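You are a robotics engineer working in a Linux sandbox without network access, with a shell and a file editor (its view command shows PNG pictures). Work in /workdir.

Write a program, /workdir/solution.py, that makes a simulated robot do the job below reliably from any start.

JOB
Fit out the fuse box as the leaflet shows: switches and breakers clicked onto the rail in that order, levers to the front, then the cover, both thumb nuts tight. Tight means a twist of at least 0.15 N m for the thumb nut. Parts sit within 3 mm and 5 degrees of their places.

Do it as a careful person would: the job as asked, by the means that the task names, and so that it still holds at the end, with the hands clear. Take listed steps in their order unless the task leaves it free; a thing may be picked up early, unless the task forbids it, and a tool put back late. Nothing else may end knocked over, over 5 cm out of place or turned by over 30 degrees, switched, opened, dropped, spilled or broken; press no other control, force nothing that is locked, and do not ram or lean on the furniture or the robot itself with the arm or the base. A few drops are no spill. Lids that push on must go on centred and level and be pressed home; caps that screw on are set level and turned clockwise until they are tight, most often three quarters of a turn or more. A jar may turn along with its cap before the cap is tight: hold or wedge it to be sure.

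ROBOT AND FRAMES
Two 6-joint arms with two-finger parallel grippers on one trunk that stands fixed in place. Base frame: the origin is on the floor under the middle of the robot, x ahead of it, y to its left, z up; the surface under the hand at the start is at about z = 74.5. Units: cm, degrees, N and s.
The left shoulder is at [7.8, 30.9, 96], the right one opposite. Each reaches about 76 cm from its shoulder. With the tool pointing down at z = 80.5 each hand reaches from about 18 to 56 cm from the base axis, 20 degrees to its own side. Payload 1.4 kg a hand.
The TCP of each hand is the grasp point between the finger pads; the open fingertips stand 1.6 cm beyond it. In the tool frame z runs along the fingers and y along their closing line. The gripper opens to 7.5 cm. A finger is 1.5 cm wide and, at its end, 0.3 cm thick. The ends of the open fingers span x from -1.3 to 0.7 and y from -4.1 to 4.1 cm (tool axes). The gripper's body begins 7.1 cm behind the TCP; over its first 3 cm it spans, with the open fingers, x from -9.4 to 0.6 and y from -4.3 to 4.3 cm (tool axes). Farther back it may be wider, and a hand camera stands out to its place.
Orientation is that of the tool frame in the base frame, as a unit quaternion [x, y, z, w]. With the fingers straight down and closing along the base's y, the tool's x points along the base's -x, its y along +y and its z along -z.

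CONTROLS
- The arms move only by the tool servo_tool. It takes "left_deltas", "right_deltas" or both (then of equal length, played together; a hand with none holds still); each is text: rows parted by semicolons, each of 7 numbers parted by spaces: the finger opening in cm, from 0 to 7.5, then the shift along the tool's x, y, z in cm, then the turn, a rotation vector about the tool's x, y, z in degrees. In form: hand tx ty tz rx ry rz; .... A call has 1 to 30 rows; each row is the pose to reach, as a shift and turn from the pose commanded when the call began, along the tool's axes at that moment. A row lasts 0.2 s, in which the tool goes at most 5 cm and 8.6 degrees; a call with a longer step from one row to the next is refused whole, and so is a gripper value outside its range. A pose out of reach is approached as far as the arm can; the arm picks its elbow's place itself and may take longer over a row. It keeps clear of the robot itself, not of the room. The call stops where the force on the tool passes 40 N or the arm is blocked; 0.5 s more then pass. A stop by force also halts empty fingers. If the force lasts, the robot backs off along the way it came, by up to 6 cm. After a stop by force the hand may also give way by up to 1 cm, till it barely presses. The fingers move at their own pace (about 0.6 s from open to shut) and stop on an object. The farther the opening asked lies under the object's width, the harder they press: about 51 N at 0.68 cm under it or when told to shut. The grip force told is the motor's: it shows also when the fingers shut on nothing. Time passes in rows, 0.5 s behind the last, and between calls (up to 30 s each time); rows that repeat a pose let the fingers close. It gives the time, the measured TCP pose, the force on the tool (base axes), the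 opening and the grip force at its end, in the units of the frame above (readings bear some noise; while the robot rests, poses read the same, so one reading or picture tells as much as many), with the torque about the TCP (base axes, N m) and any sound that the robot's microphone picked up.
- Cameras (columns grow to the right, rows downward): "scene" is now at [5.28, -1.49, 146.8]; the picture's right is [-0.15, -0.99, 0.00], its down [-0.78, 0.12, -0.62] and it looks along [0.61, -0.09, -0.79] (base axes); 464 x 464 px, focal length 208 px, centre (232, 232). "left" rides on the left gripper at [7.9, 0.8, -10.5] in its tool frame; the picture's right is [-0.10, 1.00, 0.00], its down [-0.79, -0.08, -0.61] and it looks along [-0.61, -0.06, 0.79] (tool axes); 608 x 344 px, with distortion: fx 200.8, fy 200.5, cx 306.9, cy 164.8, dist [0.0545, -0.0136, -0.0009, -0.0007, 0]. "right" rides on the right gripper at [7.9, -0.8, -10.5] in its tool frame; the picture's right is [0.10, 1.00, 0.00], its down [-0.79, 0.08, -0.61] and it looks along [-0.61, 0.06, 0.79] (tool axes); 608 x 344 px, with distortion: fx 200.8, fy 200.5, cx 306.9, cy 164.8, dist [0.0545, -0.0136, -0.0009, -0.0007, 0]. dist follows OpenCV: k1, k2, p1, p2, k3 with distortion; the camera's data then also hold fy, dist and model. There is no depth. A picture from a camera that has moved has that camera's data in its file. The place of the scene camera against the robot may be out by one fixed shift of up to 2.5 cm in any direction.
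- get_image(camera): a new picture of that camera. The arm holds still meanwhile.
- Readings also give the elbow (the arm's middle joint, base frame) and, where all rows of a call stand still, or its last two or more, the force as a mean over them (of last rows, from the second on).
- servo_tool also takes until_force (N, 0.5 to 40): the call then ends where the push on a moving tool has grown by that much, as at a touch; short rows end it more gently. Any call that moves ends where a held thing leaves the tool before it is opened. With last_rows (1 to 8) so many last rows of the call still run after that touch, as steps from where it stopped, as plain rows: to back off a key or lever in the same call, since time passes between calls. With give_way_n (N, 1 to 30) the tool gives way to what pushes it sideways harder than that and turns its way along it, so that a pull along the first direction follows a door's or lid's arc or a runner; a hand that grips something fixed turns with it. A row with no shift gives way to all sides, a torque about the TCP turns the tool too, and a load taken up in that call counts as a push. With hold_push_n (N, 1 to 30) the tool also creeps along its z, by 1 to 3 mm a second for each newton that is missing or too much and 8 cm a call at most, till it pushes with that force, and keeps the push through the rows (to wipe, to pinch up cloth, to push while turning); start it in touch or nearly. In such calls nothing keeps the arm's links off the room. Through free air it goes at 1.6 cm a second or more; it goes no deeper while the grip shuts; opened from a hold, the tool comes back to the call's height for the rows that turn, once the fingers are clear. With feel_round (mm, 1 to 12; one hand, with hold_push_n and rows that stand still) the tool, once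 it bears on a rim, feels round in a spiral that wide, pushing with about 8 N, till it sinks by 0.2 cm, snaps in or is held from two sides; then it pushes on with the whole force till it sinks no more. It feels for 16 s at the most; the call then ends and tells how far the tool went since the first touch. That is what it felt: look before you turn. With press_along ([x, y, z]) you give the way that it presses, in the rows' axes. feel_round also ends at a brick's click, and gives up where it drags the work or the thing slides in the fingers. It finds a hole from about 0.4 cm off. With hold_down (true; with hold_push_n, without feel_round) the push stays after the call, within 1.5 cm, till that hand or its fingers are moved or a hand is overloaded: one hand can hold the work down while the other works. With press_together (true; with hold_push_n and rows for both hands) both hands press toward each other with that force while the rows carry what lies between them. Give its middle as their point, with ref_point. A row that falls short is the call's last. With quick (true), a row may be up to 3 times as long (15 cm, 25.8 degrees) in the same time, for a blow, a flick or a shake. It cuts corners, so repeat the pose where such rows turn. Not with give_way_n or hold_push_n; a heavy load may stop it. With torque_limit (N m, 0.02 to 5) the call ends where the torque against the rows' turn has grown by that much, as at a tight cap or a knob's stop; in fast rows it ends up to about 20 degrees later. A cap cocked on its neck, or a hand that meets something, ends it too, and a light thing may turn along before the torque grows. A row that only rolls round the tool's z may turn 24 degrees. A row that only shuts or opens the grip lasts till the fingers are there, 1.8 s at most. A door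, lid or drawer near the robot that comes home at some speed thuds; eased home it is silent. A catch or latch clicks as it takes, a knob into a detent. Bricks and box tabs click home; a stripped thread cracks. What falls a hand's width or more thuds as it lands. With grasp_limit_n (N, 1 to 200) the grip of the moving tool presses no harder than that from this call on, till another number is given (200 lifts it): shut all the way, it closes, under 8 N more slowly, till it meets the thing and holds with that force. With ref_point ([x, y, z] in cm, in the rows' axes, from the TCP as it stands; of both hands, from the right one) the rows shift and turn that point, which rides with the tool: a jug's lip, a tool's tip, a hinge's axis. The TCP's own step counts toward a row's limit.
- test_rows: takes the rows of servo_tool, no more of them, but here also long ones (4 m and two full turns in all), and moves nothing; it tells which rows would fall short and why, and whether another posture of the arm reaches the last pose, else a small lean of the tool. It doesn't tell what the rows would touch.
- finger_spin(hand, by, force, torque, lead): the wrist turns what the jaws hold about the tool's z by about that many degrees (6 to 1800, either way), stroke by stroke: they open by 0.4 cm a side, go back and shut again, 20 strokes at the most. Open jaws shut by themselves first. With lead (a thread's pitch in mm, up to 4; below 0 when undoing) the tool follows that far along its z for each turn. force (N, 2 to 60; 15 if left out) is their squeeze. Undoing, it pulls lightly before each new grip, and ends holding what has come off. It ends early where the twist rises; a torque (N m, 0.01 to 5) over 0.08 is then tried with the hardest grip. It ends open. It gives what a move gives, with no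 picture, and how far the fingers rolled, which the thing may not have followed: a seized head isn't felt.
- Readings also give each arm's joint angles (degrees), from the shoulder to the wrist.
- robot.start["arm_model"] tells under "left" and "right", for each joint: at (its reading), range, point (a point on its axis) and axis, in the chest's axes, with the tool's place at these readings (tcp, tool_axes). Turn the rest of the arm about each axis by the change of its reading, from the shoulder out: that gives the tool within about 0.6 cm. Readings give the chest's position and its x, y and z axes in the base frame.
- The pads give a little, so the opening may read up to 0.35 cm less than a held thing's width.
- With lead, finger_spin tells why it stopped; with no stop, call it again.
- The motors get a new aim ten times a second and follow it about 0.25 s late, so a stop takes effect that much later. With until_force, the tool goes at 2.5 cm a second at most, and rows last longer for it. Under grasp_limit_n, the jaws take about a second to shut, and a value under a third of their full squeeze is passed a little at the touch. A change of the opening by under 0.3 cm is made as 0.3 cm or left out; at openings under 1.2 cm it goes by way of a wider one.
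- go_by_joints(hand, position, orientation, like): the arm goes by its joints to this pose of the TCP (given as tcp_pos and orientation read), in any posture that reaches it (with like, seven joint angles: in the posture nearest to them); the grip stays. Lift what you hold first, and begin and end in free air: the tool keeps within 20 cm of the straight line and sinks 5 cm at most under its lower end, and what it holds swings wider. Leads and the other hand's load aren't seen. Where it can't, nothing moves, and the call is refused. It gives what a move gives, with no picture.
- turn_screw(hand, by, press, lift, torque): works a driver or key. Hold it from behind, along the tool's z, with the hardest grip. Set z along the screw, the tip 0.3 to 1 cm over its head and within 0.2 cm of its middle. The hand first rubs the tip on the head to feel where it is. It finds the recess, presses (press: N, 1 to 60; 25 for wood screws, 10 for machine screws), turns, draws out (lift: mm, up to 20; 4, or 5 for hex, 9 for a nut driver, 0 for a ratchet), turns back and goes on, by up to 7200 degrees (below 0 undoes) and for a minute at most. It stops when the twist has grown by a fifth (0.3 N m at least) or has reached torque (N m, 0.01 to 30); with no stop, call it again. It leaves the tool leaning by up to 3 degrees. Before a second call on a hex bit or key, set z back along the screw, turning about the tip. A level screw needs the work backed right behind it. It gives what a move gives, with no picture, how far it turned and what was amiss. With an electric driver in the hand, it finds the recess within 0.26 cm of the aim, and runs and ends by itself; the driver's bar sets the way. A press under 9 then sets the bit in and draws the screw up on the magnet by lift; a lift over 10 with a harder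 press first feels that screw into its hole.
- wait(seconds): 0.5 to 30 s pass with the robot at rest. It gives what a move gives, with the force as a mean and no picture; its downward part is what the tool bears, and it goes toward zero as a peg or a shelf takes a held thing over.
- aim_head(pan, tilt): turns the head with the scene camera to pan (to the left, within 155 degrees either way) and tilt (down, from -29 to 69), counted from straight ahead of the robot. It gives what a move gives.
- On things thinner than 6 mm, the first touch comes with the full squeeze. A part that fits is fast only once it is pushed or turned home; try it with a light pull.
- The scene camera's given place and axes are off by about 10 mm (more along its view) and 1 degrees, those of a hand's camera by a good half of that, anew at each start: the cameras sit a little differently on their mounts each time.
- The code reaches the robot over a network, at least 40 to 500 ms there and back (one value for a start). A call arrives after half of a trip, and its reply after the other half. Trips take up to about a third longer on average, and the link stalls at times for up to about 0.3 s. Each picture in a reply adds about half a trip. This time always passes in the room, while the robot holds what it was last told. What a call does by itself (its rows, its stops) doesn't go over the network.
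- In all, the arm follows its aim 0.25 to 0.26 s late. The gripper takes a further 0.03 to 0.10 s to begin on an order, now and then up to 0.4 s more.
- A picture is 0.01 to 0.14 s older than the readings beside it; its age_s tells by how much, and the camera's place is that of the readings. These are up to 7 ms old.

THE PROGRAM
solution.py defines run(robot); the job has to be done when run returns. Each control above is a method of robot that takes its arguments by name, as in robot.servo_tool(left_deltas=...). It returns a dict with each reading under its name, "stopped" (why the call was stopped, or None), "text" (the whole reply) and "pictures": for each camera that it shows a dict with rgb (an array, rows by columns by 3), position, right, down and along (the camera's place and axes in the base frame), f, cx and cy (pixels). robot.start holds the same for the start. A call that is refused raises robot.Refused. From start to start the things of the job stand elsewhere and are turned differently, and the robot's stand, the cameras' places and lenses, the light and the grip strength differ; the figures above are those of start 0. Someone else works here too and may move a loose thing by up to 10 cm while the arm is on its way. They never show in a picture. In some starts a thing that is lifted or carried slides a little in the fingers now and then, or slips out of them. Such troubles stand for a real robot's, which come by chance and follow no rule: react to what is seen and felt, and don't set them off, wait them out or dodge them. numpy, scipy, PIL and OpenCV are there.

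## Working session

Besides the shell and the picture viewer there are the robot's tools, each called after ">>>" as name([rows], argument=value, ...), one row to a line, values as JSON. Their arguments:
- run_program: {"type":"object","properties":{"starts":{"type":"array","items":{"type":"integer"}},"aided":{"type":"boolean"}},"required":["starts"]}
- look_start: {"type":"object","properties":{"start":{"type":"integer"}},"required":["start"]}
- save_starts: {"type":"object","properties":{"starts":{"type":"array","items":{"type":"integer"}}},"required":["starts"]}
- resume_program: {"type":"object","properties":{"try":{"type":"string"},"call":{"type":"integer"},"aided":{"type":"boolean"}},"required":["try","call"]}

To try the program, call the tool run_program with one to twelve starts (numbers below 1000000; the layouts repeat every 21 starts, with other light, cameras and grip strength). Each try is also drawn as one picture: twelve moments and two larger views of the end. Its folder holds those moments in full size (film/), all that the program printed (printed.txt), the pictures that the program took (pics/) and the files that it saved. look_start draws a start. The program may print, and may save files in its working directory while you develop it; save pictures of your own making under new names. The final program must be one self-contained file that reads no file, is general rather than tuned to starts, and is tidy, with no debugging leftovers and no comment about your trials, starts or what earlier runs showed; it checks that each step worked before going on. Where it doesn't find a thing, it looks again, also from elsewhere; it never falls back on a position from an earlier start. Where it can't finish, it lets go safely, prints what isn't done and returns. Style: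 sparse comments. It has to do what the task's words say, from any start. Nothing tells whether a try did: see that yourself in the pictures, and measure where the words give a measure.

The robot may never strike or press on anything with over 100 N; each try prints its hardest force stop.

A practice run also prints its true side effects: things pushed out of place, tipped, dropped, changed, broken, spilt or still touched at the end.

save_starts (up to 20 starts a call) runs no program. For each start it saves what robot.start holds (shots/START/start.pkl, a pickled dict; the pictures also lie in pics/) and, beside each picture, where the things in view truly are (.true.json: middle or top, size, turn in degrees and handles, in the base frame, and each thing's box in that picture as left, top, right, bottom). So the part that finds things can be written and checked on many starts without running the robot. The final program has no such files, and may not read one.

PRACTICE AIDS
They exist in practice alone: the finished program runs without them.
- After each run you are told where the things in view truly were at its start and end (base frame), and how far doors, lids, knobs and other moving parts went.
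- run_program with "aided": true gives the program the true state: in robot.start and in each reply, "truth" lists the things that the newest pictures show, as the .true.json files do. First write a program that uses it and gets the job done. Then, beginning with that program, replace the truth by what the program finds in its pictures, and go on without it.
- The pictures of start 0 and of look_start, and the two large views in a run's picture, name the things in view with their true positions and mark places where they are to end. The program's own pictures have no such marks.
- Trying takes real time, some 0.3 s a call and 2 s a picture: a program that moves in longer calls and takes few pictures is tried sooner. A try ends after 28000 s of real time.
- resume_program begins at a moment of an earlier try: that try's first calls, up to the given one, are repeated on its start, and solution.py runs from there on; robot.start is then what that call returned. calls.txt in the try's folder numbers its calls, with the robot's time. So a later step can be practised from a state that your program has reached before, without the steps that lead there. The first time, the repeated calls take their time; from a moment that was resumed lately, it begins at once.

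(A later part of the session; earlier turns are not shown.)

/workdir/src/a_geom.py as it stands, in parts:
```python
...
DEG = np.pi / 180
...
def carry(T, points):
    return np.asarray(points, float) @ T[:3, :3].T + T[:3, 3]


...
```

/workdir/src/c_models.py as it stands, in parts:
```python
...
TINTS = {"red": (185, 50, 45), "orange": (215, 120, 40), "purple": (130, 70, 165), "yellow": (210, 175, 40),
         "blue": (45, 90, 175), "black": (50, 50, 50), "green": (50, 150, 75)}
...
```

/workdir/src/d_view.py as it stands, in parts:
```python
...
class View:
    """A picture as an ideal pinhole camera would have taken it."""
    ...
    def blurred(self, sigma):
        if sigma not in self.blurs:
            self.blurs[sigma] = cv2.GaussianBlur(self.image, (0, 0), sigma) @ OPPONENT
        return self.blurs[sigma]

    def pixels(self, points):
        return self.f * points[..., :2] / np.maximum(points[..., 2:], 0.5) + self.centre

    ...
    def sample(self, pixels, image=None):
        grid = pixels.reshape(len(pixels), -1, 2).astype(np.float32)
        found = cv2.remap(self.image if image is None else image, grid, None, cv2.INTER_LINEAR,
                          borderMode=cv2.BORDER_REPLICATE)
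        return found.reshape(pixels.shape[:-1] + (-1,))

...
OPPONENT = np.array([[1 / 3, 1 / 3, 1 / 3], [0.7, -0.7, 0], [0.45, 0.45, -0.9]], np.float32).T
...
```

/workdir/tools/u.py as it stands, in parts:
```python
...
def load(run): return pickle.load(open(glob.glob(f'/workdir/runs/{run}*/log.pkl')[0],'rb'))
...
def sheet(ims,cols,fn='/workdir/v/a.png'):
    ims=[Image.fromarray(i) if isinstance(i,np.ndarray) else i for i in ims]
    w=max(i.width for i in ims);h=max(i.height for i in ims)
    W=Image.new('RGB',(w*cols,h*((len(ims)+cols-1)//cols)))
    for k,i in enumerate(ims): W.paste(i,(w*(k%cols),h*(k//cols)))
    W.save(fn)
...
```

```bash
cd /workdir && cat exp/lib.py exp/e6.py; for f in b.sh n.sh o.py s.py ed.py u.py dry.py; do echo "--- $f"; cat tools/$f; done
```

```text
import pickle, time, traceback
np.set_printoptions(precision=2, suppress=True, linewidth=200)
LOG, NOTES = [], []
def note(*a):
    NOTES.append(f'[{len(LOG)}] ' + ' '.join(str(np.round(x, 2)) if isinstance(x, (float, np.floating)) else str(x) for x in a))
def show(T): return np.r_[T[:3, 3], rotvec(T[:3, :3]) / DEG]
def showgap(a, b): g = gap(a, b); return np.r_[g[:3], g[3:] / DEG]
def ori(x, y, z, yaw=0, lean=0, roll=0): return shift(x, y, z) @ pointing(yaw, lean) @ spin(X, -roll)
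class Spy:
    def __init__(s, robot): s._r = robot; s.start = robot.start; s.Refused = robot.Refused; s.truth = {}; s.eat(robot.start)
    def eat(s, r):
        n = 0
        for t in r.get('truth') or []:
            k = t['name']
            if k == 'thumb nut': k += str(n); n += 1
            s.truth[k] = t
    def __getattr__(s, k):
        def call(**kw):
            r = getattr(s._r, k)(**kw); s.eat(r)
            LOG.append(dict(tag=k, kw=kw, r=r))
            txt = ' | '.join(l for l in r['text'].split('\n') if not l.startswith(('clock', 'left_', 'right_', 'chest', 'head', 'left joints', 'right joints', 'stopped in', 'truth')))
            side = kw.get('hand') or ('left' if 'left_deltas' in kw else 'right')
            if k == 'get_image': note('pic', kw['camera'])
            else: note(k[:5], side[0], 't=%.1f' % r['clock'], r[side + '_tcp_pos'], 'F', r.get(side + '_mean force', r[side + '_force']), 'g', r[side + '_grip_width'], r[side + '_grasp_force'], {a: b for a, b in kw.items() if 'deltas' not in a} or '', r['stopped'] or '', txt[:300])
            return r
        return call
def true_pose(robot, name):
    for k, t in robot.truth.items():
        if k == name or k.split()[0] == name or (name == 'cover' and k == 'fuse box cover'):
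            if name == 'cover' and k == 'cover board': continue
            return standing(t['centre'][0], t['centre'][1], t['foot_top_z'][0], t['yaw'] + 90)
FITS = []
_fit = Fit.__init__
def fit_init(self, view, shape, T, others=(), prior=None, expected=None, *a, **k):
    _fit(self, view, shape, T, others, prior, expected, *a, **k)
    s = gap(expected, self.T) if expected is not None else None
    self.chi = s @ prior @ s if s is not None else 0; FITS.append(self)
Fit.__init__ = fit_init
_track = Bench.track
def track(self, arm, view, thing, *a, **k):
    t0 = time.process_time(); before = inv(arm.tool) @ thing.place; FITS.clear()
    ok = _track(self, arm, view, thing, *a, **k)
    fit = max(FITS, key=lambda f: f.quality)
    LOG[-1].setdefault('fits', []).append((thing.name, fit.T, carry(fit.T, fit.outline.points), fit.hits, fit.outline.sure))
    LOG[-1].update(mount=arm.camera.tool, tool=arm.tool, read=arm.read, width=arm.width, world=[(t.name, t.place) for t in self.known()])
    note('   fit' if ok else '   NOFIT', thing.name, *['q%.2f/%d/x%d' % (f.quality, f.count, f.chi) for f in FITS], 'at', show(thing.place), 'chg', showgap(before, inv(arm.tool) @ thing.place), '%.1fs' % (time.process_time() - t0))
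    return ok
Bench.track = track
_play = Arm.play
def play(self, *a, **k):
    try: return _play(self, *a, **k)
    finally: LOG[-1].update(cmd=self.command, read=self.read, side=self.side)
Arm.play = play
_plan = Plan.__init__
def plan(self, bench, thing, *a, **k):
    t0 = time.process_time(); _plan(self, bench, thing, *a, **k)
    out = []
    for s, h in self.cheapest():
        arm, g = self.holds[h]; T = self.poses[s] @ g.T
        out.append(f'{arm.side[0]} w{g.width:.1f} at {np.round(T[:3, 3])} z{np.round(T[:3, 2], 1)} m{arm.links.margin(T):.1f} c{self.costs[s, h]:.1f}')
    note('PLAN', thing.name, ' > '.join(out), len(self.openings), '%.1fs' % (time.process_time() - t0))
Plan.__init__ = plan
_sb = Setback.__init__
def sb(self, *a): _sb(self, *a); note('SETBACK', *a)
Setback.__init__ = sb
def run(robot):
    try: main(Spy(robot))
    except Exception: note(traceback.format_exc()); print(traceback.format_exc()[-900:])
    finally:
        pickle.dump(dict(start=robot.start, log=LOG), open('log.pkl', 'wb')); open('notes.txt', 'w').write('\n'.join(NOTES))
def seed(b, robot):
    for t in b.things:
        T = true_pose(robot, t.name + (str(b.nuts.index(t)) if t in b.nuts else ''))
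        if T is not None: b.put(t, T, spreads(.3, .3, .03, .1, .1, 1))
def mv(x=0, y=0, z=0): return np.array([x, y, z, 0, 0, 0.])
def tru(robot, name):
    B = true_pose(robot, 'fuse box')
    for k, t in robot.truth.items():
        if k == name or (k.split()[0] == name and name != 'cover') or (name == 'cover' and k == 'fuse box cover'):
            return f"TRUE {carry(inv(B), t['centre'])} yaw {t['yaw'] - robot.truth['fuse box']['yaw']} tilt {t['tilt']} box {B[:2, 3]} {yaw_of(B):.0f}"
def main(robot):
    b = Job(robot); L, R = b.left, b.right
    for a in b.arms: a.busy = False
    b.park(R); robot.get_image(camera='scene')
    seed(b, robot); home = b.box.T
    _check = b.check
    def check(arm, *things):
        try: _check(arm, *things)
        except Setback:
            if things[0] is b.box: raise
        t = things[0]
        if t.grips: note('REL', t.name, show(b.offset(t)), *([tru(robot, 'thumb nut%d' % k) for k in (0, 1)] if t in b.nuts else [tru(robot, t.name)]))
        else: note('BOX', tru(robot, 'fuse box'))
    b.check = check
    b.travel(L, b.vantage(L, b.rack.middle + 4 * Z, 28)); b.look(L, b.rack, *b.breakers)
    b.travel(R, b.vantage(R, b.tray.middle, 26)); b.look(R, b.cover, b.tray, *b.nuts)
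    b.travel(R, b.vantage(R, b.box.middle, 28)); b.look(R, b.box)
    def rebox():
        A = [a for a in b.arms if a.busy][0]; b.travel(A, b.vantage(A, b.box.middle, 28)); b.check(A, b.box)
    b.drag_box((38, home[1, 3]), *[(38, -4.5)] * int(home[1, 3] < -6)); rebox()
    if home[1, 3] > -15: return drops(b, robot)
    def bring(t, goal=None):
        for _ in range(4):
            if not t.holder:
                p = Plan(b, t, b.goal(t)); b.pick(t, p.arm, p.grip, p.opening); b.check(p.arm, t)
            p = Plan(b, t, b.goal(t))
            if p.rest is None: return
            b.set_down(t, p.rest)
    for t in b.breakers :
        bring(t); b.seat_breaker(t); b.box.shape = b.box.shape.joined(t.shape, (0, slot_y(t.name), RAIL_TOP - GROOVE)); t.T = None; b.box.weight += t.weight
    bring(b.cover); b.seat_cover(b.cover)
    for n in b.nuts:
        bring(n); A = n.holder
        b.travel(A, b.over(n, 3)); b.check(A, n, b.box, b.cover)
        for h in (.6, .4):
            A.settle(b.over(n, h), n.T[:3, 3], .08); b.check(A, n, b.box, b.cover)
        A.move(b.over(n, -.5), force=(0, 0, -2), at=b.goal(n)[:3, 3], pace=.3, rest=2); b.check(A, n, b.box, b.cover)
        if n is b.nuts[1]:
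            b.release(A); b.check(A, n, b.box, b.cover); A = L
            T = lambda h: shift(*b.goal(n)[:2, 3], n.T[2, 3] + h) @ pinch((0, 0, 2.2), pointing(-30))
            b.travel(L, T(4), 4); b.check(A, n, b.box, b.cover); L.settle(T(2)); b.check(A, n, b.box, b.cover); L.settle(T(0))
        else: A.move(A.tool, force=(0, 0, -1)); A.held = None; b.put(n, n.place, spreads(.1, .1, .3, 1, 1, 1))
        for j in range(7):
            A.note(robot.finger_spin(hand=A.side, by=720, torque=.2, lead=1)); A.command = A.read; A.opening = A.width
            note(show(inv(b.box.T) @ A.tool), A.reply[A.side + '_wrist_torque']); stop = A.reply['stopped']; b.check(A, n, b.box)
            if stop: break
        A.fingers(4); A.move(shift(z=4) @ A.tool); b.check(A, n, b.box, b.cover)
    b.box.shape = b.box.shape.joined(b.cover.shape, (0, 0, RIM)); b.cover.T = None
    for n, k in zip(b.nuts, (-1, 1)): b.box.shape = b.box.shape.joined(n.shape, (0, k * STUD_Y, RIM + PLATE)); n.T = None
    b.box.weight += 1.2
    for _ in range(3):
        d = b.box.T[1, 3] - home[1, 3] - 1
        if d > 1.5: b.push_box(-90, min(d, 11)); rebox()
    for _ in range(3):
        d = home[0, 3] - 1 - b.box.T[0, 3]
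        if d > 1.5: b.push_box(0, min(d, 11)); rebox()

def drops(b, robot):
    rnd = np.random.default_rng(int(robot.start['left_tcp_pos'][1] * 100))
    def shoot(A, t, p):
        for turn in (-35, 35):
            b.travel(A, b.vantage(A, p, 24, turn, 12), 7.5); b.look(A, *b.landmarks(p))
            LOG[-1].update(mount=A.camera.tool, tool=A.tool, width=A.width, world=[(o.name, o.place) for o in b.known(t)], want=t.name, near=p)
    for n in b.nuts: shoot(b.right, n, n.middle + rnd.normal(size=3) * (2, 2, 0))
    for t in [b.breakers[k] for k in (5, 2, 6, 3, 0, 4, 1)] + [b.cover]:
        try:
            b.box.T, keep = b.box.T, None
            p = Plan(b, t, shift(z=8) @ b.goal(t) if t is b.cover else standing(36, 10, 83)); A = p.arm; b.pick(t, A, p.grip, p.opening)
            start = A.tool; f = rnd.choice([0, .1, .5, .6, .9, 1]) if t is not b.cover else rnd.uniform(.2, .9)
            to = start[:3, 3] + f * (b.goal(t)[:3, 3] - t.place[:3, 3]) * (1, 1, 0) + (0, 0, 4 if f == 0 else 7)
            b.travel(A, pose((spin(Z, 0) @ start)[:3, :3], to))
        except Setback: pass
        near = np.r_[t.middle[:2], 77]; A.held = t.holder = t.T = None
        try: A.fingers(7.5); shoot(A, t, near); note(tru(robot, t.name))
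        except Setback: pass
--- b.sh
#!/bin/bash
cd /workdir; cat src/[a-z]_*.py exp/lib.py exp/$1.py > solution.py; python3 -m pyflakes solution.py 2>/dev/null; python3 -c "import ast;ast.parse(open('solution.py').read())"
--- n.sh
#!/bin/bash
# n.sh run from to [regex] [width]
awk -v a=$2 -v b=$3 '{n=substr($1,2)+0} /^\[/ && n>=a && n<=b' /workdir/runs/$1/notes.txt | grep -E "${4:-.}" | sed -E 's/ +/ /g; s/\[ /[/g; s/ \]/]/g; s/; the commanded pose is now the measured one//; s/, / /g' | cut -c1-${5:-200}
--- o.py
# overlay: o.py run scale cols n...
import sys;sys.path.insert(0,'/workdir/tools')
from u import *
exec(''.join(open(f).read() for f in sorted(glob.glob('/workdir/src/[a-e]_*.py'))))
d=load(sys.argv[1])['log'];sc=float(sys.argv[2]);ims=[]
for n in sys.argv[4:]:
    crop=(60,0,560,260);raw=n.endswith('r');n=n.rstrip('r')
    if ':' in n: n,c=n.split(':');crop=tuple(map(int,c.split(',')))
    e=d[int(n)-1];cam,p=next(iter(e['r']['pictures'].items()));v=View(p)
    if cam=='scene' and crop==(60,0,560,260): crop=(0,100,464,360)
    im=cv2.resize((255*np.clip(v.image/255,0,1)**.8).astype(np.uint8),None,fx=sc,fy=sc,interpolation=cv2.INTER_CUBIC)
    for name,T,pts,hits,sure in ([] if raw else e.get('fits',[])):
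        for (x,y),h,s in zip((v.pixels(pts)+.5)*sc-.5,hits,sure):
            if abs(x)<1e4 and abs(y)<1e4: cv2.circle(im,(int(x*16),int(y*16)),12,((0,255,0) if s else (0,200,255)) if h else ((255,0,0) if s else (255,0,255)),-1,cv2.LINE_AA,4)
    im=np.ascontiguousarray(im[int(crop[1]*sc):int(crop[3]*sc),int(crop[0]*sc):int(crop[2]*sc)][::(1 if cam=='scene' else -1),::(1 if cam=='scene' else -1)])
    cv2.putText(im,n,(3,12),0,.45,(255,255,0));ims.append(im)
sheet(ims,int(sys.argv[3]))
--- s.py
import sys;sys.path.insert(0,'/workdir/tools')
from u import *
exec(''.join(open(f).read() for f in sorted(glob.glob('/workdir/src/[a-z]_*.py'))))
def ori(x, y, z, yaw=0, lean=0, roll=0): return shift(x, y, z) @ pointing(yaw, lean) @ spin(X, -roll)
def show(T): return np.r_[T[:3, 3], rotvec(T[:3, :3]) / DEG]
def showgap(a, b): g = gap(a, b); return np.r_[g[:3], g[3:] / DEG]
K={'left':Linkage((6,30,96)),'right':Linkage((6,-30,96))}
--- ed.py
def sub(p,*pairs):
    s=open(p).read()
    for a,b in pairs:
        assert s.count(a)==1,(s.count(a),a)
        s=s.replace(a,b)
    open(p,'w').write(s)
def cut(p,a,b,new):
    s=open(p).read();i=s.index(a);j=s.index(b,i+1) if b else len(s)
    open(p,'w').write(s[:i]+new+s[j:])
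--- u.py
import pickle,glob,numpy as np,cv2
from PIL import Image,ImageDraw
np.set_printoptions(precision=2,suppress=True,linewidth=200)
def load(run): return pickle.load(open(glob.glob(f'/workdir/runs/{run}*/log.pkl')[0],'rb'))
def pics(d):
    out=[];last=d['start']
    for i,e in enumerate(d['log']):
        if 'clock' in e['r']: last=e['r']
        for cam,p in e['r'].get('pictures',{}).items(): out.append(dict(i=i+1,tag=e['tag'],cam=cam,p=p,rd=last,truth=e['r'].get('truth')))
    return out
def sheet(ims,cols,fn='/workdir/v/a.png'):
    ims=[Image.fromarray(i) if isinstance(i,np.ndarray) else i for i in ims]
    w=max(i.width for i in ims);h=max(i.height for i in ims)
    W=Image.new('RGB',(w*cols,h*((len(ims)+cols-1)//cols)))
    for k,i in enumerate(ims): W.paste(i,(w*(k%cols),h*(k//cols)))
    W.save(fn)
def zoom(rgb,box,sc,gamma=1,ticks=20):
    x0,y0,x1,y1=box
    a=(255*(rgb[y0:y1,x0:x1]/255.)**gamma).astype(np.uint8)
    im=Image.fromarray(a).resize((int((x1-x0)*sc),int((y1-y0)*sc)),Image.BICUBIC);D=ImageDraw.Draw(im)
    if ticks:
        for x in range(-(-x0//ticks)*ticks,x1,ticks):
            D.text(((x-x0+.5)*sc+2,0),str(x),fill='yellow')
            for y in range(-(-y0//ticks)*ticks,y1,ticks):
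                u,v=(x-x0+.5)*sc,(y-y0+.5)*sc;D.ellipse((u-1,v-1,u+1,v+1),fill='red')
        for y in range(-(-y0//ticks)*ticks,y1,ticks): D.text((0,(y-y0+.5)*sc),str(y),fill='yellow')
    return im
--- dry.py
# dry.py start : kinematic dry run of solution.py, notes -> /tmp/dry.txt
import sys,pickle,json,glob,numpy as np
exec(open('/workdir/solution.py').read())
STIFFNESS=STIFFNESS*1e4
def truth(n):
    out={}
    for m in (n,n+21):
      for f in glob.glob(f'/workdir/shots/{m}/pics/*.true.json'):
        for t in json.load(open(f))['things']: out[t['name'],round(t['centre'][1])]=t
    out=list(out.values());c=[t for t in out if t['name']=='fuse box cover'][0]['centre'];names=[t['name'] for t in out]
    mk=lambda name,x,y,z:dict(name=name,centre=[x,y,z+1],foot_top_z=[z,z+2],yaw=-90,tilt=0)
    x,y=(49 if c[0]<51 else 54),round((c[1]+35.5)/5)*5-2.5
    if 'fuse box' not in names: out.append(mk('fuse box',x,y,74.5))
    if 'cover board' not in names: out.append(mk('cover board',x-2.5,y-33,74.5))
    if names.count('thumb nut')<2: out=[t for t in out if t['name']!='thumb nut']+[mk('thumb nut',x-11,y-33+k,75.4) for k in(5,-5)]
    return out
class Rb:
    Refused=ValueError
    def __init__(s,n):
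        s.start=pickle.load(open(f'/workdir/shots/{n}/start.pkl','rb'));s.start['truth']=truth(n);s.r={k:v for k,v in s.start.items() if k!='truth'};s.w=0
        s.T={a:pose(Rotation.from_quat(s.r[a+'_orientation']).as_matrix(),s.r[a+'_tcp_pos']) for a in('left','right')}
    def servo_tool(s,**k):
        a='left' if 'left_deltas' in k else 'right';rows=np.array([r.split() for r in k[a+'_deltas'].split(';')],float);P=np.eye(4)
        for r in rows:
            T=pose(rot(r[4:]*DEG),r[1:4]);d=apart(P,T);assert d[0]<=5 and d[1]<=8.6,d;P=T
        s.T[a]=s.T[a]@P;s.r=dict(s.r,text='heard: snap',stopped=None,clock=s.r['clock']+.2*len(rows)+.7)
        s.r.update({a+'_tcp_pos':s.T[a][:3,3].round(2),a+'_orientation':Rotation.from_matrix(s.T[a][:3,:3]).as_quat(),a+'_grip_width':rows[-1,0] or s.w})
        return s.r
    def get_image(s,**k): return s.r
    aim_head=get_image
    def finger_spin(s,**k): return dict(s.r,stopped='the twist reached')
_pick=Handler.pick
def pick(self,thing,arm,grip,*a): R.w=grip.width;return _pick(self,thing,arm,grip,*a)
Handler.pick=pick;Bench.picture=lambda *a:None;Bench.track=lambda *a:True
R=Rb(int(sys.argv[1]))
try: main(Spy(R))
finally: open('/tmp/dry.txt','w').write('\n'.join(NOTES));print(len(LOG),R.r['clock'])
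```

```bash
cd /workdir && cat > /tmp/a.py <<'E'
exec(open('tools/s.py').read())
ims=[]
for r in ['011_start0','011_start1','011_start2','011_start8','011_start11','011_start18']:
    d=load(r+'/')if False else pickle.load(open(f'runs/{r}/log.pkl','rb'))
    for e in d['log']:
        if 'scene' in e['r'].get('pictures',{}):
            ims.append(e['r']['pictures']['scene']['rgb']);print(r,e['r'].get('head pan, tilt'),[t['name'] for t in e['r']['truth']]);break
sheet(ims,3)
E
python3 /tmp/a.py
```

```text
011_start0 None ['fuse box cover', 'red main switch', 'orange safety switch', 'purple breaker', 'yellow breaker', 'blue breaker', 'black breaker', 'green breaker', 'thumb nut', 'thumb nut', 'cover board', 'breaker board', 'fuse box', 'vice handle']
011_start1 None ['fuse box cover', 'red main switch', 'orange safety switch', 'purple breaker', 'yellow breaker', 'blue breaker', 'black breaker', 'green breaker', 'thumb nut', 'thumb nut', 'cover board', 'breaker board']
011_start2 None ['fuse box cover', 'red main switch', 'orange safety switch', 'purple breaker', 'yellow breaker', 'blue breaker', 'black breaker', 'green breaker', 'thumb nut', 'thumb nut', 'cover board', 'breaker board']
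011_start8 None ['fuse box cover', 'red main switch', 'orange safety switch', 'purple breaker', 'yellow breaker', 'blue breaker', 'black breaker', 'green breaker', 'thumb nut', 'thumb nut', 'cover board', 'breaker board', 'polishing rag']
011_start11 None ['fuse box cover', 'red main switch', 'orange safety switch', 'purple breaker', 'yellow breaker', 'blue breaker', 'black breaker', 'green breaker', 'thumb nut', 'thumb nut', 'cover board', 'breaker board']
011_start18 None ['fuse box cover', 'red main switch', 'orange safety switch', 'purple breaker', 'yellow breaker', 'blue breaker', 'black breaker', 'green breaker', 'thumb nut', 'thumb nut', 'cover board', 'breaker board', 'vice handle']
```

View /workdir/v/a.png

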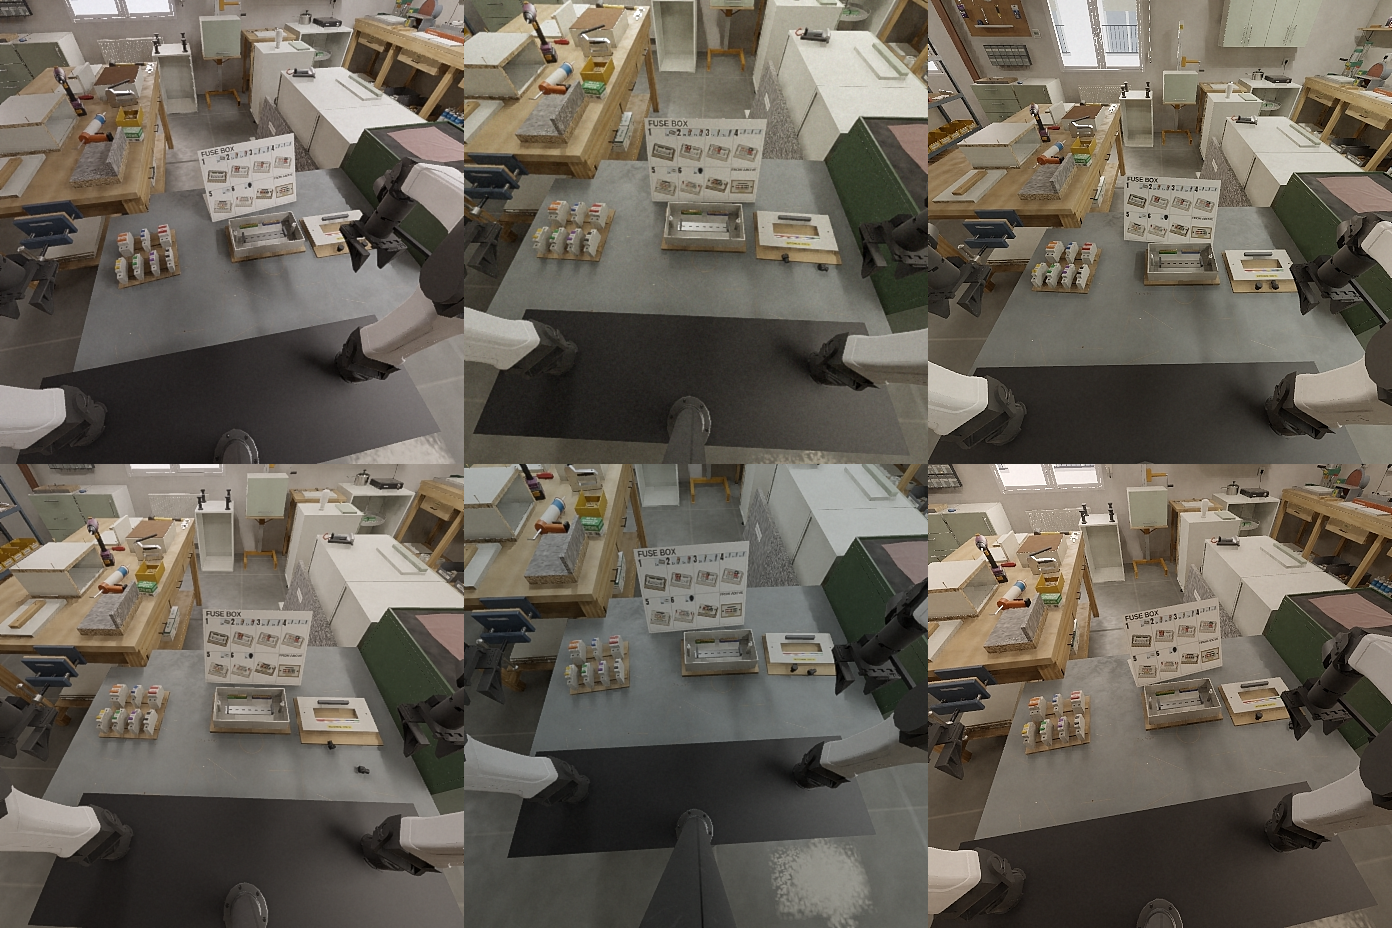

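```bash
cd /workdir && tools/n.sh 011_start18 1 300 'REL|snap' 170 | grep -B2 -A1 snap | cut -c1-170; tools/n.sh 011_start18 1 16 'fit|FIT|pic' 170; tools/n.sh 011_start1 1 400 'TRUE' 150 | grep -v REL; tools/n.sh 011_start2 1 400 'TRUE' 150 | grep -v REL
```

```text
[66] REL red [-0.06 -0.47 3.17 0.8 -0.07 -0.04] TRUE [0. 5.71 8.8] yaw 0.0 tilt 1 box [37.4 -6.7] -4
[72] REL red [-0.02 0.15 0.15 1.13 0.21 0.14] TRUE [0.06 6.32 5.8] yaw 0.0 tilt 0 box [37.4 -6.7] -4
[73] servo l t=109.0 [37.84 -1.3 83.28] F [-0.93 -0.7 17.5] g 4.47 52.4 heard: snap
[78] REL red [-0.01 0.07 0.03 0.82 -0.12 0.33] TRUE [0.06 6.32 5.7] yaw 0.0 tilt 0 box [37.4 -6.7] -4
--
[118] REL orange [-0.02 -0.47 3.19 0.91 0.37 -0.09] TRUE [0.05 2.11 8.8] yaw 0.0 tilt 1 box [37.4 -6.7] -4
[122] REL orange [-0. 0.14 0.14 0.69 -0.03 0.13] TRUE [0.01 2.71 5.8] yaw 0.0 tilt 0 box [37.4 -6.7] -4
[123] servo l t=175.9 [37.54 -4.88 83.31] F [-2.07 0.33 16.21] g 4.47 52.8 heard: snap
[128] REL orange [-0. 0.07 0.01 0.85 -0.02 0.22] TRUE [0.01 2.71 5.7] yaw 0.0 tilt 0 box [37.4 -6.7] -4
--
[146] REL purple [0.02 -0.58 3.44 1.09 -0.11 -0.23] TRUE [0.05 -0.7 9.1] yaw 0.0 tilt 1 box [37.4 -6.7] -4
[150] REL purple [-0.01 -0.01 0.13 -0.93 0.05 0.14] TRUE [0. 0. 5.8] yaw 0.0 tilt 0 box [37.4 -6.7] -4
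[151] servo l t=213.3 [37.26 -8.18 83.32] F [-2.08 1.59 16.71] g 4.44 52.7 heard: snap
[156] REL purple [-0.04 0.01 0.01 0.27 0.39 -0.04] TRUE [0. 0. 5.7] yaw 0.0 tilt 0 box [37.4 -6.7] -4
--
[174] REL yellow [0.05 -0.47 3.41 1.43 -0. -0.02] TRUE [0.07 -2.4 9.1] yaw 0.0 tilt 1 box [37.4 -6.7] -4
[179] REL yellow [-0.02 0.09 0.13 0.36 0.5 0.19] TRUE [0.03 -1.8 5.8] yaw 0.0 tilt 0 box [37.4 -6.7] -4
[180] servo l t=253.4 [37.12 -9.86 83.39] F [-0.04 -1.64 17.59] g 4.44 53.4 heard: snap
[185] REL yellow [-0.02 0.07 0.01 0.92 0.16 0.18] TRUE [0.03 -1.8 5.7] yaw 0.0 tilt 0 box [37.4 -6.7] -4
--
[225] REL blue [0.05 -0.46 3.29 1.14 0.04 0.09] TRUE [0.09 -4.1 9.] yaw 0.0 tilt 1 box [37.4 -6.7] -4
[229] REL blue [-0.04 0.01 0.14 -0.46 0.07 0.15] TRUE [-0.05 -3.61 5.8] yaw 0.0 tilt 0 box [37.4 -6.7] -4
[230] servo l t=321.9 [36.9 -11.44 83.42] F [-0.88 -0.18 17.52] g 4.44 52.4 heard: snap
[235] REL blue [-0.02 0.02 0.01 0.19 0.25 -0.07] TRUE [-0.05 -3.61 5.7] yaw 0.0 tilt 0 box [37.4 -6.7] -4
--
[254] REL black [-0.06 -0.34 3.01 1.45 0.35 0.01] TRUE [-0.09 -5.92 8.7] yaw 0.0 tilt 1 box [37.4 -6.7] -4
[259] REL black [-0.02 0.1 0.15 0.23 0.35 0.23] TRUE [-0.03 -5.31 5.8] yaw 0.0 tilt 0 box [37.4 -6.7] -4
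[260] servo l t=363.1 [36.8 -13.37 83.43] F [-1.36 1.19 17.03] g 4.44 52.4 heard: snap
[265] REL black [-0.06 0. 0.03 0.32 0.1 0.11] TRUE [-0.02 -5.41 5.7] yaw 0.0 tilt 0 box [37.4 -6.7] -4
--
[285] REL green [0.07 -0.51 3.38 1.05 -0.02 -0.06] TRUE [0.05 -7.82 9.] yaw 0.0 tilt 1 box [37.4 -6.7] -4
[291] REL green [-0.02 0.08 0.13 0.18 0.29 0.03] TRUE [-0. -7.12 5.8] yaw 0.0 tilt 0 box [37.4 -6.7] -4
[292] servo l t=408.3 [36.59 -14.96 83.41] F [-2.02 0.59 16.88] g 4.44 53.2 heard: snap
[297] REL green [-0.01 0.07 0.06 0.54 0.02 -0.1] TRUE [0. -7.22 5.7] yaw 0.0 tilt 0 box [37.4 -6.7] -4
[2] pic scene
[4] pic left
[4] fit breaker board q0.76/89/x1 q0.76/90/x1 at [53.93 29.51 74.5 0. -0. 2.72] chg [-0.78 0.46 -0.03 -1.54 -1.84 2.92] 0.1s
[4] fit red q0.78/139/x0 at [60.05 22.31 75.6 0.01 -0. 2.6] chg [-0.07 -0. 0.05 -0.25 -0.04 0.63] 0.1s
[4] fit orange q0.84/97/x0 at [59.29 37.31 75.6 -0.01 0. 3.17] chg [0.03 0.01 0.01 0.09 0.01 -0.25] 0.1s
[4] fit purple q0.90/122/x0 at [48.24 26.26 75.6 0.02 0.02 2.71] chg [-0.02 -0.05 -0.05 -0.18 0.26 0.3] 0.1s
[4] fit yellow q0.85/119/x0 at [47.66 37.7 75.6 0.01 -0.01 2.67] chg [0.03 0.01 0.02 0.02 -0.04 0.39] 0.1s
[4] fit blue q0.96/92/x0 at [59.66 29.85 75.6 -0. -0. 3.23] chg [0.04 0.07 -0.01 -0.01 -0.01 -0.28] 0.1s
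[4] fit black q0.83/112/x0 at [48.53 20.77 75.6 -0.01 -0. 3.] chg [-0.04 -0.04 0.01 0.03 -0.01 -0.01] 0.1s
[4] fit green q0.82/84/x0 at [47.95 32.03 75.6 0. 0.02 2.63] chg [0.05 0.04 -0.01 0.01 0.07 0.42] 0.1s
[7] pic right
[7] fit cover q0.99/331/x0 at [53.54 -50.5 76.6 0. 0. -0.07] chg [-0.12 0.69 0.41 -2.17 1.06 0.61] 0.2s
[7] fit cover board q1.00/53/x0 at [51.51 -50.49 74.5 0. -0.01 -0.] chg [-0.04 0.02 0. -0.02 -0.09 0.01] 0.0s
[7] fit thumb nut q1.00/72/x0 at [42.99 -45.5 75.39 0.01 -0.01 0.] chg [0.02 -0.01 0.04 0.01 -0.11 -0.01] 0.1s
[7] NOFIT thumb nut q0.00/0/x0 at [38. -56.9 74. 0. 0. 142.] chg [0. 0. 0. 0. 0. 0.] 0.0s
[9] pic right
[9] fit fuse box q0.84/519/x4 at [54.09 -17.46 74.49 0.02 0.03 -0.25] chg [0.11 0.02 0.15 -0.28 0.59 0.49] 0.3s
[11] pic right
[11] fit fuse box q0.82/267/x4 at [54.01 -17.35 74.49 0.04 0.05 -0.23] chg [-0.27 0.28 0.11 -0.63 -0.41 -0.37] 0.2s
[11] BOX TRUE [0. 0. 4.3] yaw 0.0 tilt 0 box [49. -2.5] 0
[20] BOX TRUE [0. -0. 4.3] yaw 0.0 tilt 0 box [38.5 -2.3] -1
[46] TRUE [0.32 27.51 0.9] yaw 66.0 tilt 90 box [38.5 -2.3] -1
[62] TRUE [-2.33 19.06 3.6] yaw -5.0 tilt 0 box [38.5 -2.3] -1
[80] TRUE [1.91 -6.37 4.7] yaw 0.0 tilt 67 box [38.5 -2.3] -1
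[96] TRUE [1.83 55.34 5.] yaw -1.0 tilt 7 box [38.5 -2.3] -1
[112] TRUE [6.41 22.52 3.6] yaw 0.0 tilt 0 box [38.5 -2.3] -1
[128] TRUE [-2.74 2.55 3.3] yaw 270.0 tilt 93 box [38.5 -2.3] -1
[146] TRUE [10.27 53.39 5.] yaw -2.0 tilt 7 box [38.5 -2.3] -1
[166] TRUE [7.74 -24.97 5.2] yaw -3.0 tilt 14 box [38.5 -2.3] -1
[11] BOX TRUE [0. 0. 4.3] yaw 0.0 tilt 0 box [54. -12.5] 0
[24] BOX TRUE [0. 0. 4.3] yaw 0.0 tilt 0 box [37.8 -5.9] -4
[50] TRUE [2.96 10.73 5.9] yaw 9.0 tilt 7 box [37.8 -5.9] -4
[66] TRUE [5.66 37.99 5.] yaw -3.0 tilt 7 box [37.8 -5.9] -4
[83] TRUE [-1.67 -0.52 3.4] yaw 270.0 tilt 84 box [37.8 -5.9] -4
[99] TRUE [1.94 26.7 1.2] yaw -27.0 tilt 83 box [37.8 -5.9] -4
[116] TRUE [3.59 17.49 3.6] yaw 0.0 tilt 0 box [37.8 -5.9] -4
[133] TRUE [18.87 41.22 4.8] yaw 0.0 tilt 0 box [37.8 -5.9] -4
[149] TRUE [15.46 44.09 5.] yaw -3.0 tilt 7 box [37.8 -5.9] -4
[168] TRUE [8.18 -10.96 6.1] yaw -15.0 tilt 47 box [37.8 -5.9] -4
```

```bash
cd /workdir && cat > /tmp/a.py <<'E'
exec(open('tools/s.py').read())
ims=[]
rows={}
for r in sorted(glob.glob('runs/00[89]*')+glob.glob('runs/01*')):
    d=pickle.load(open(f'{r}/log.pkl','rb'))
    for e in d['log'][:8]:
        if len(e.get('fits',[]))>6:
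            v=View(e['r']['pictures']['left']);ims.append(np.ascontiguousarray(e['r']['pictures']['left']['rgb'][::-1,::-1][100:,150:470]))
            for name,T,*_ in e['fits']:
                if name in TINTS:
                    c=v.sample(v.pixels(carry(T,[(-1.1,0,7.2),(1.54,0,6.43)])),v.blurred(1.))
                    rows.setdefault(name,[]).append(np.c_[c[:,0],np.hypot(c[:,1],c[:,2]),np.arctan2(c[:,2],c[:,1])/DEG].ravel())
            break
for n,r in rows.items():
    c=np.array(TINTS[n])@OPPONENT
    print(n,np.r_[c[0],np.hypot(c[1],c[2]),np.arctan2(c[2],c[1])/DEG].round(),np.min(r,0).round(),np.max(r,0).round())
sheet(ims,5)
E
python3 /tmp/a.py
```

```text
red [ 93. 115.  35.] [101.  54.  34.  94.  46.  33.] [142.  78.  37. 149.  81.  38.]
orange [125. 133.  60.] [41.  3. 51. 60.  2. 49.] [137.  65.  69. 142.  60.  75.]
purple [122.  72. -54.] [110.  24. -61. 112.  20. -62.] [165.  56. -51. 169.  59. -49.]
yellow [142. 139.  80.] [40.  5. 60. 40.  4. 52.] [137. 136.  84. 132. 134.  83.]
blue [ 103.  102. -108.] [ 105.   21. -107.  106.   15. -107.] [179.  61. -99. 188.  58. -95.]
black [50.  0.  0.] [ 65.   1. -55.  64.   1. -75.] [98.  4. 58. 95.  4. 56.]
green [ 92.  74. 162.] [ 83.  20. 152.  86.  15. 147.] [163.  60. 165. 178.  58. 164.]
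```

View /workdir/v/a.png

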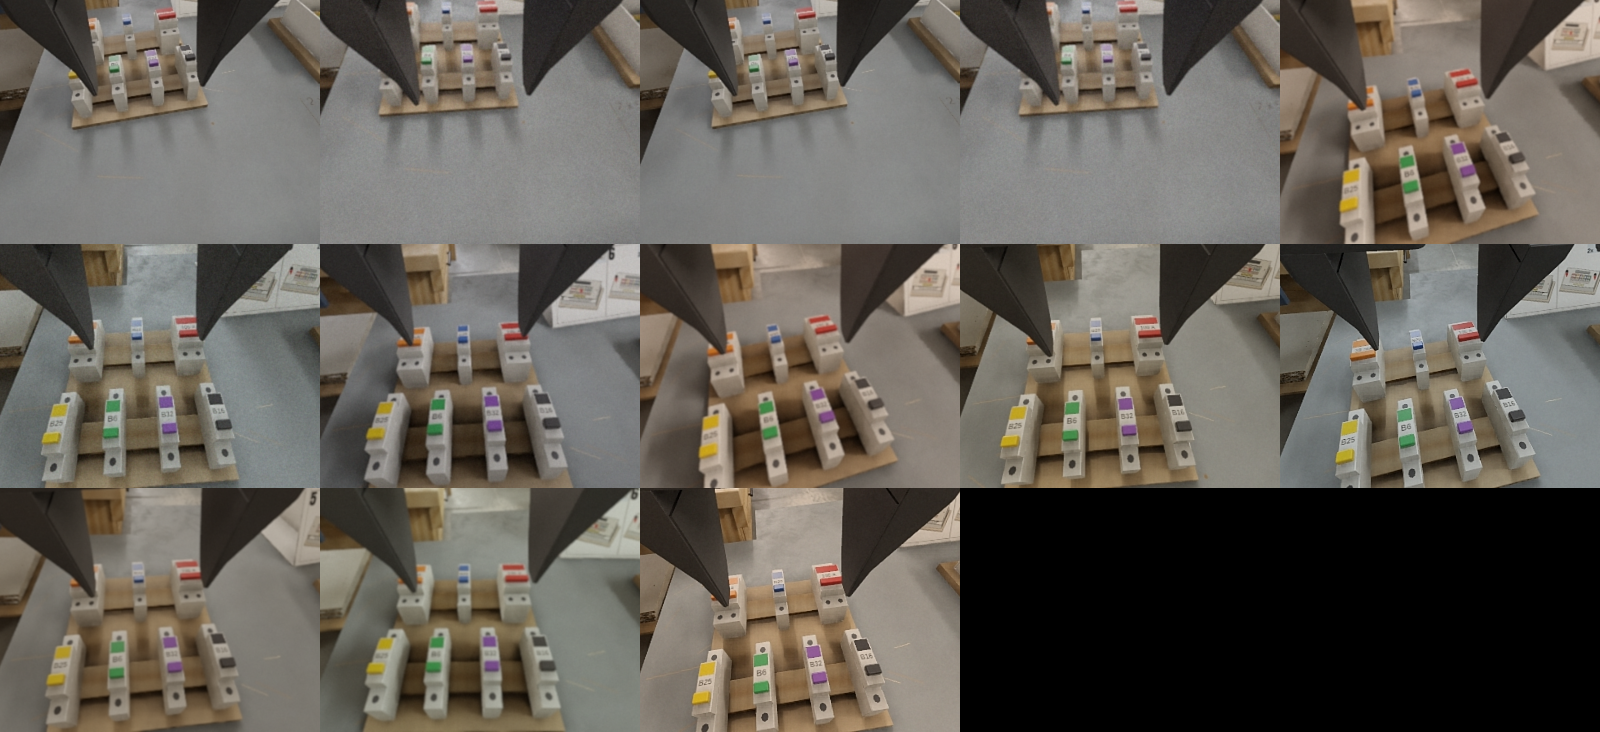

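```bash
cd /workdir && cat > /tmp/a.py <<'E'
import json,glob
for n in (0,1,2,8,18):
    seen={}
    for f in glob.glob(f'shots/{n}/pics/*.true.json'):
        for t in json.load(open(f))['things']: seen[t['name']]=t
    for k,t in seen.items():
        if not any(w in k for w in ('switch','nut')) and not k.endswith('breaker'): print(n,k,t['centre'],t.get('size'),t.get('foot_top_z'),t.get('yaw'))
E
python3 /tmp/a.py; grep -n "tilt\|pan" runs/006_start2/calls.txt | head -3; python3 -c "
import pickle;d=pickle.load(open('/workdir/shots/0/start.pkl','rb'));print(d.keys());print({k:v for k,v in d['pictures']['scene'].items() if k!='rgb'})"; cat > /tmp/b.py <<'E'
exec(open('tools/s.py').read())
ims=[]
for r in ('011_start1','011_start2'):
    d=pickle.load(open(f'runs/{r}/log.pkl','rb'))
    k=0
    for i,e in enumerate(d['log']):
        if 'want' in e:
            k+=1
            if k%2: continue
            im=np.ascontiguousarray(next(iter(e['r']['pictures'].values()))['rgb'][::-1,::-1][130:,160:450]);cv2.putText(im,f"{r[-1]}:{i+1} {e['want']}",(3,205),0,.5,(255,255,0));ims.append(im)
sheet(ims,5)
E
python3 /tmp/b.py
```

```text
0 fuse box cover [53.5, -55.5, 77.5] [27.0, 15.0, 1.9] [76.6, 78.5] -90.0
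0 fuse box [54.0, -22.5, 78.8] [30.0, 18.0, 8.5] [74.5, 83.0] -90.0
0 breaker board [53.6, 24.2, 75.3] [22.0, 22.0, 1.6] [74.5, 76.1] -84.0
0 vice handle [59.3, 64.0, 77.7] None None None
1 fuse box cover [49.3, -36.0, 77.5] [27.0, 15.0, 1.9] [76.6, 78.5] -92.0
1 breaker board [46.0, 44.1, 75.3] [22.0, 22.0, 1.6] [74.5, 76.1] -91.0
1 fuse box [49.0, -2.5, 78.8] [30.0, 18.0, 8.5] [74.5, 83.0] -90.0
1 cover board [47.3, -35.9, 75.5] [29.0, 20.0, 2.1] [74.5, 76.6] -92.0
2 fuse box cover [53.5, -46.5, 77.5] [27.0, 15.0, 1.9] [76.6, 78.5] -90.0
2 fuse box [54.0, -12.5, 78.8] [30.0, 18.0, 8.5] [74.5, 83.0] -90.0
2 breaker board [53.7, 34.3, 75.3] [22.0, 22.0, 1.6] [74.5, 76.1] -94.0
2 cover board [51.5, -46.5, 75.5] [29.0, 20.0, 2.1] [74.5, 76.6] -90.0
8 fuse box cover [48.5, -35.5, 77.5] [27.0, 15.0, 1.9] [76.6, 78.5] -90.0
8 cover board [46.5, -35.5, 75.5] [29.0, 20.0, 2.1] [74.5, 76.6] -90.0
8 breaker board [47.9, 42.8, 75.3] [22.0, 22.0, 1.6] [74.5, 76.1] -91.0
8 polishing rag [38.2, -82.9, 96.1] None None None
18 fuse box cover [53.5, -50.5, 77.5] [27.0, 15.0, 1.9] [76.6, 78.5] -90.0
18 fuse box [54.0, -17.5, 78.8] [30.0, 18.0, 8.5] [74.5, 83.0] -90.0
18 breaker board [53.9, 29.5, 75.3] [22.0, 22.0, 1.6] [74.5, 76.1] -87.0
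18 cover board [51.5, -50.5, 75.5] [29.0, 20.0, 2.1] [74.5, 76.6] -90.0
18 vice handle [59.3, 69.0, 77.7] None None None
dict_keys(['stopped', 'text', 'clock', 'left_tcp_pos', 'left_orientation', 'left_force', 'left_wrist_torque', 'left_grip_width', 'left_grasp_force', 'left_joint angles', 'left_elbow', 'right_tcp_pos', 'right_orientation', 'right_force', 'right_wrist_torque', 'right_grip_width', 'right_grasp_force', 'right_joint angles', 'right_elbow', 'chest position', 'chest axes', 'head pan, tilt', 'pictures', 'arm_model'])
{'position': array([  5.28,  -1.49, 146.8 ]), 'right': array([-0.1486, -0.9889,  0.    ]), 'down': array([-0.7784,  0.1169, -0.6167]), 'along': array([ 0.6099, -0.0916, -0.7872]), 'f': 208.1, 'cx': 232.0, 'cy': 232.0, 'age_s': 0.121}
```

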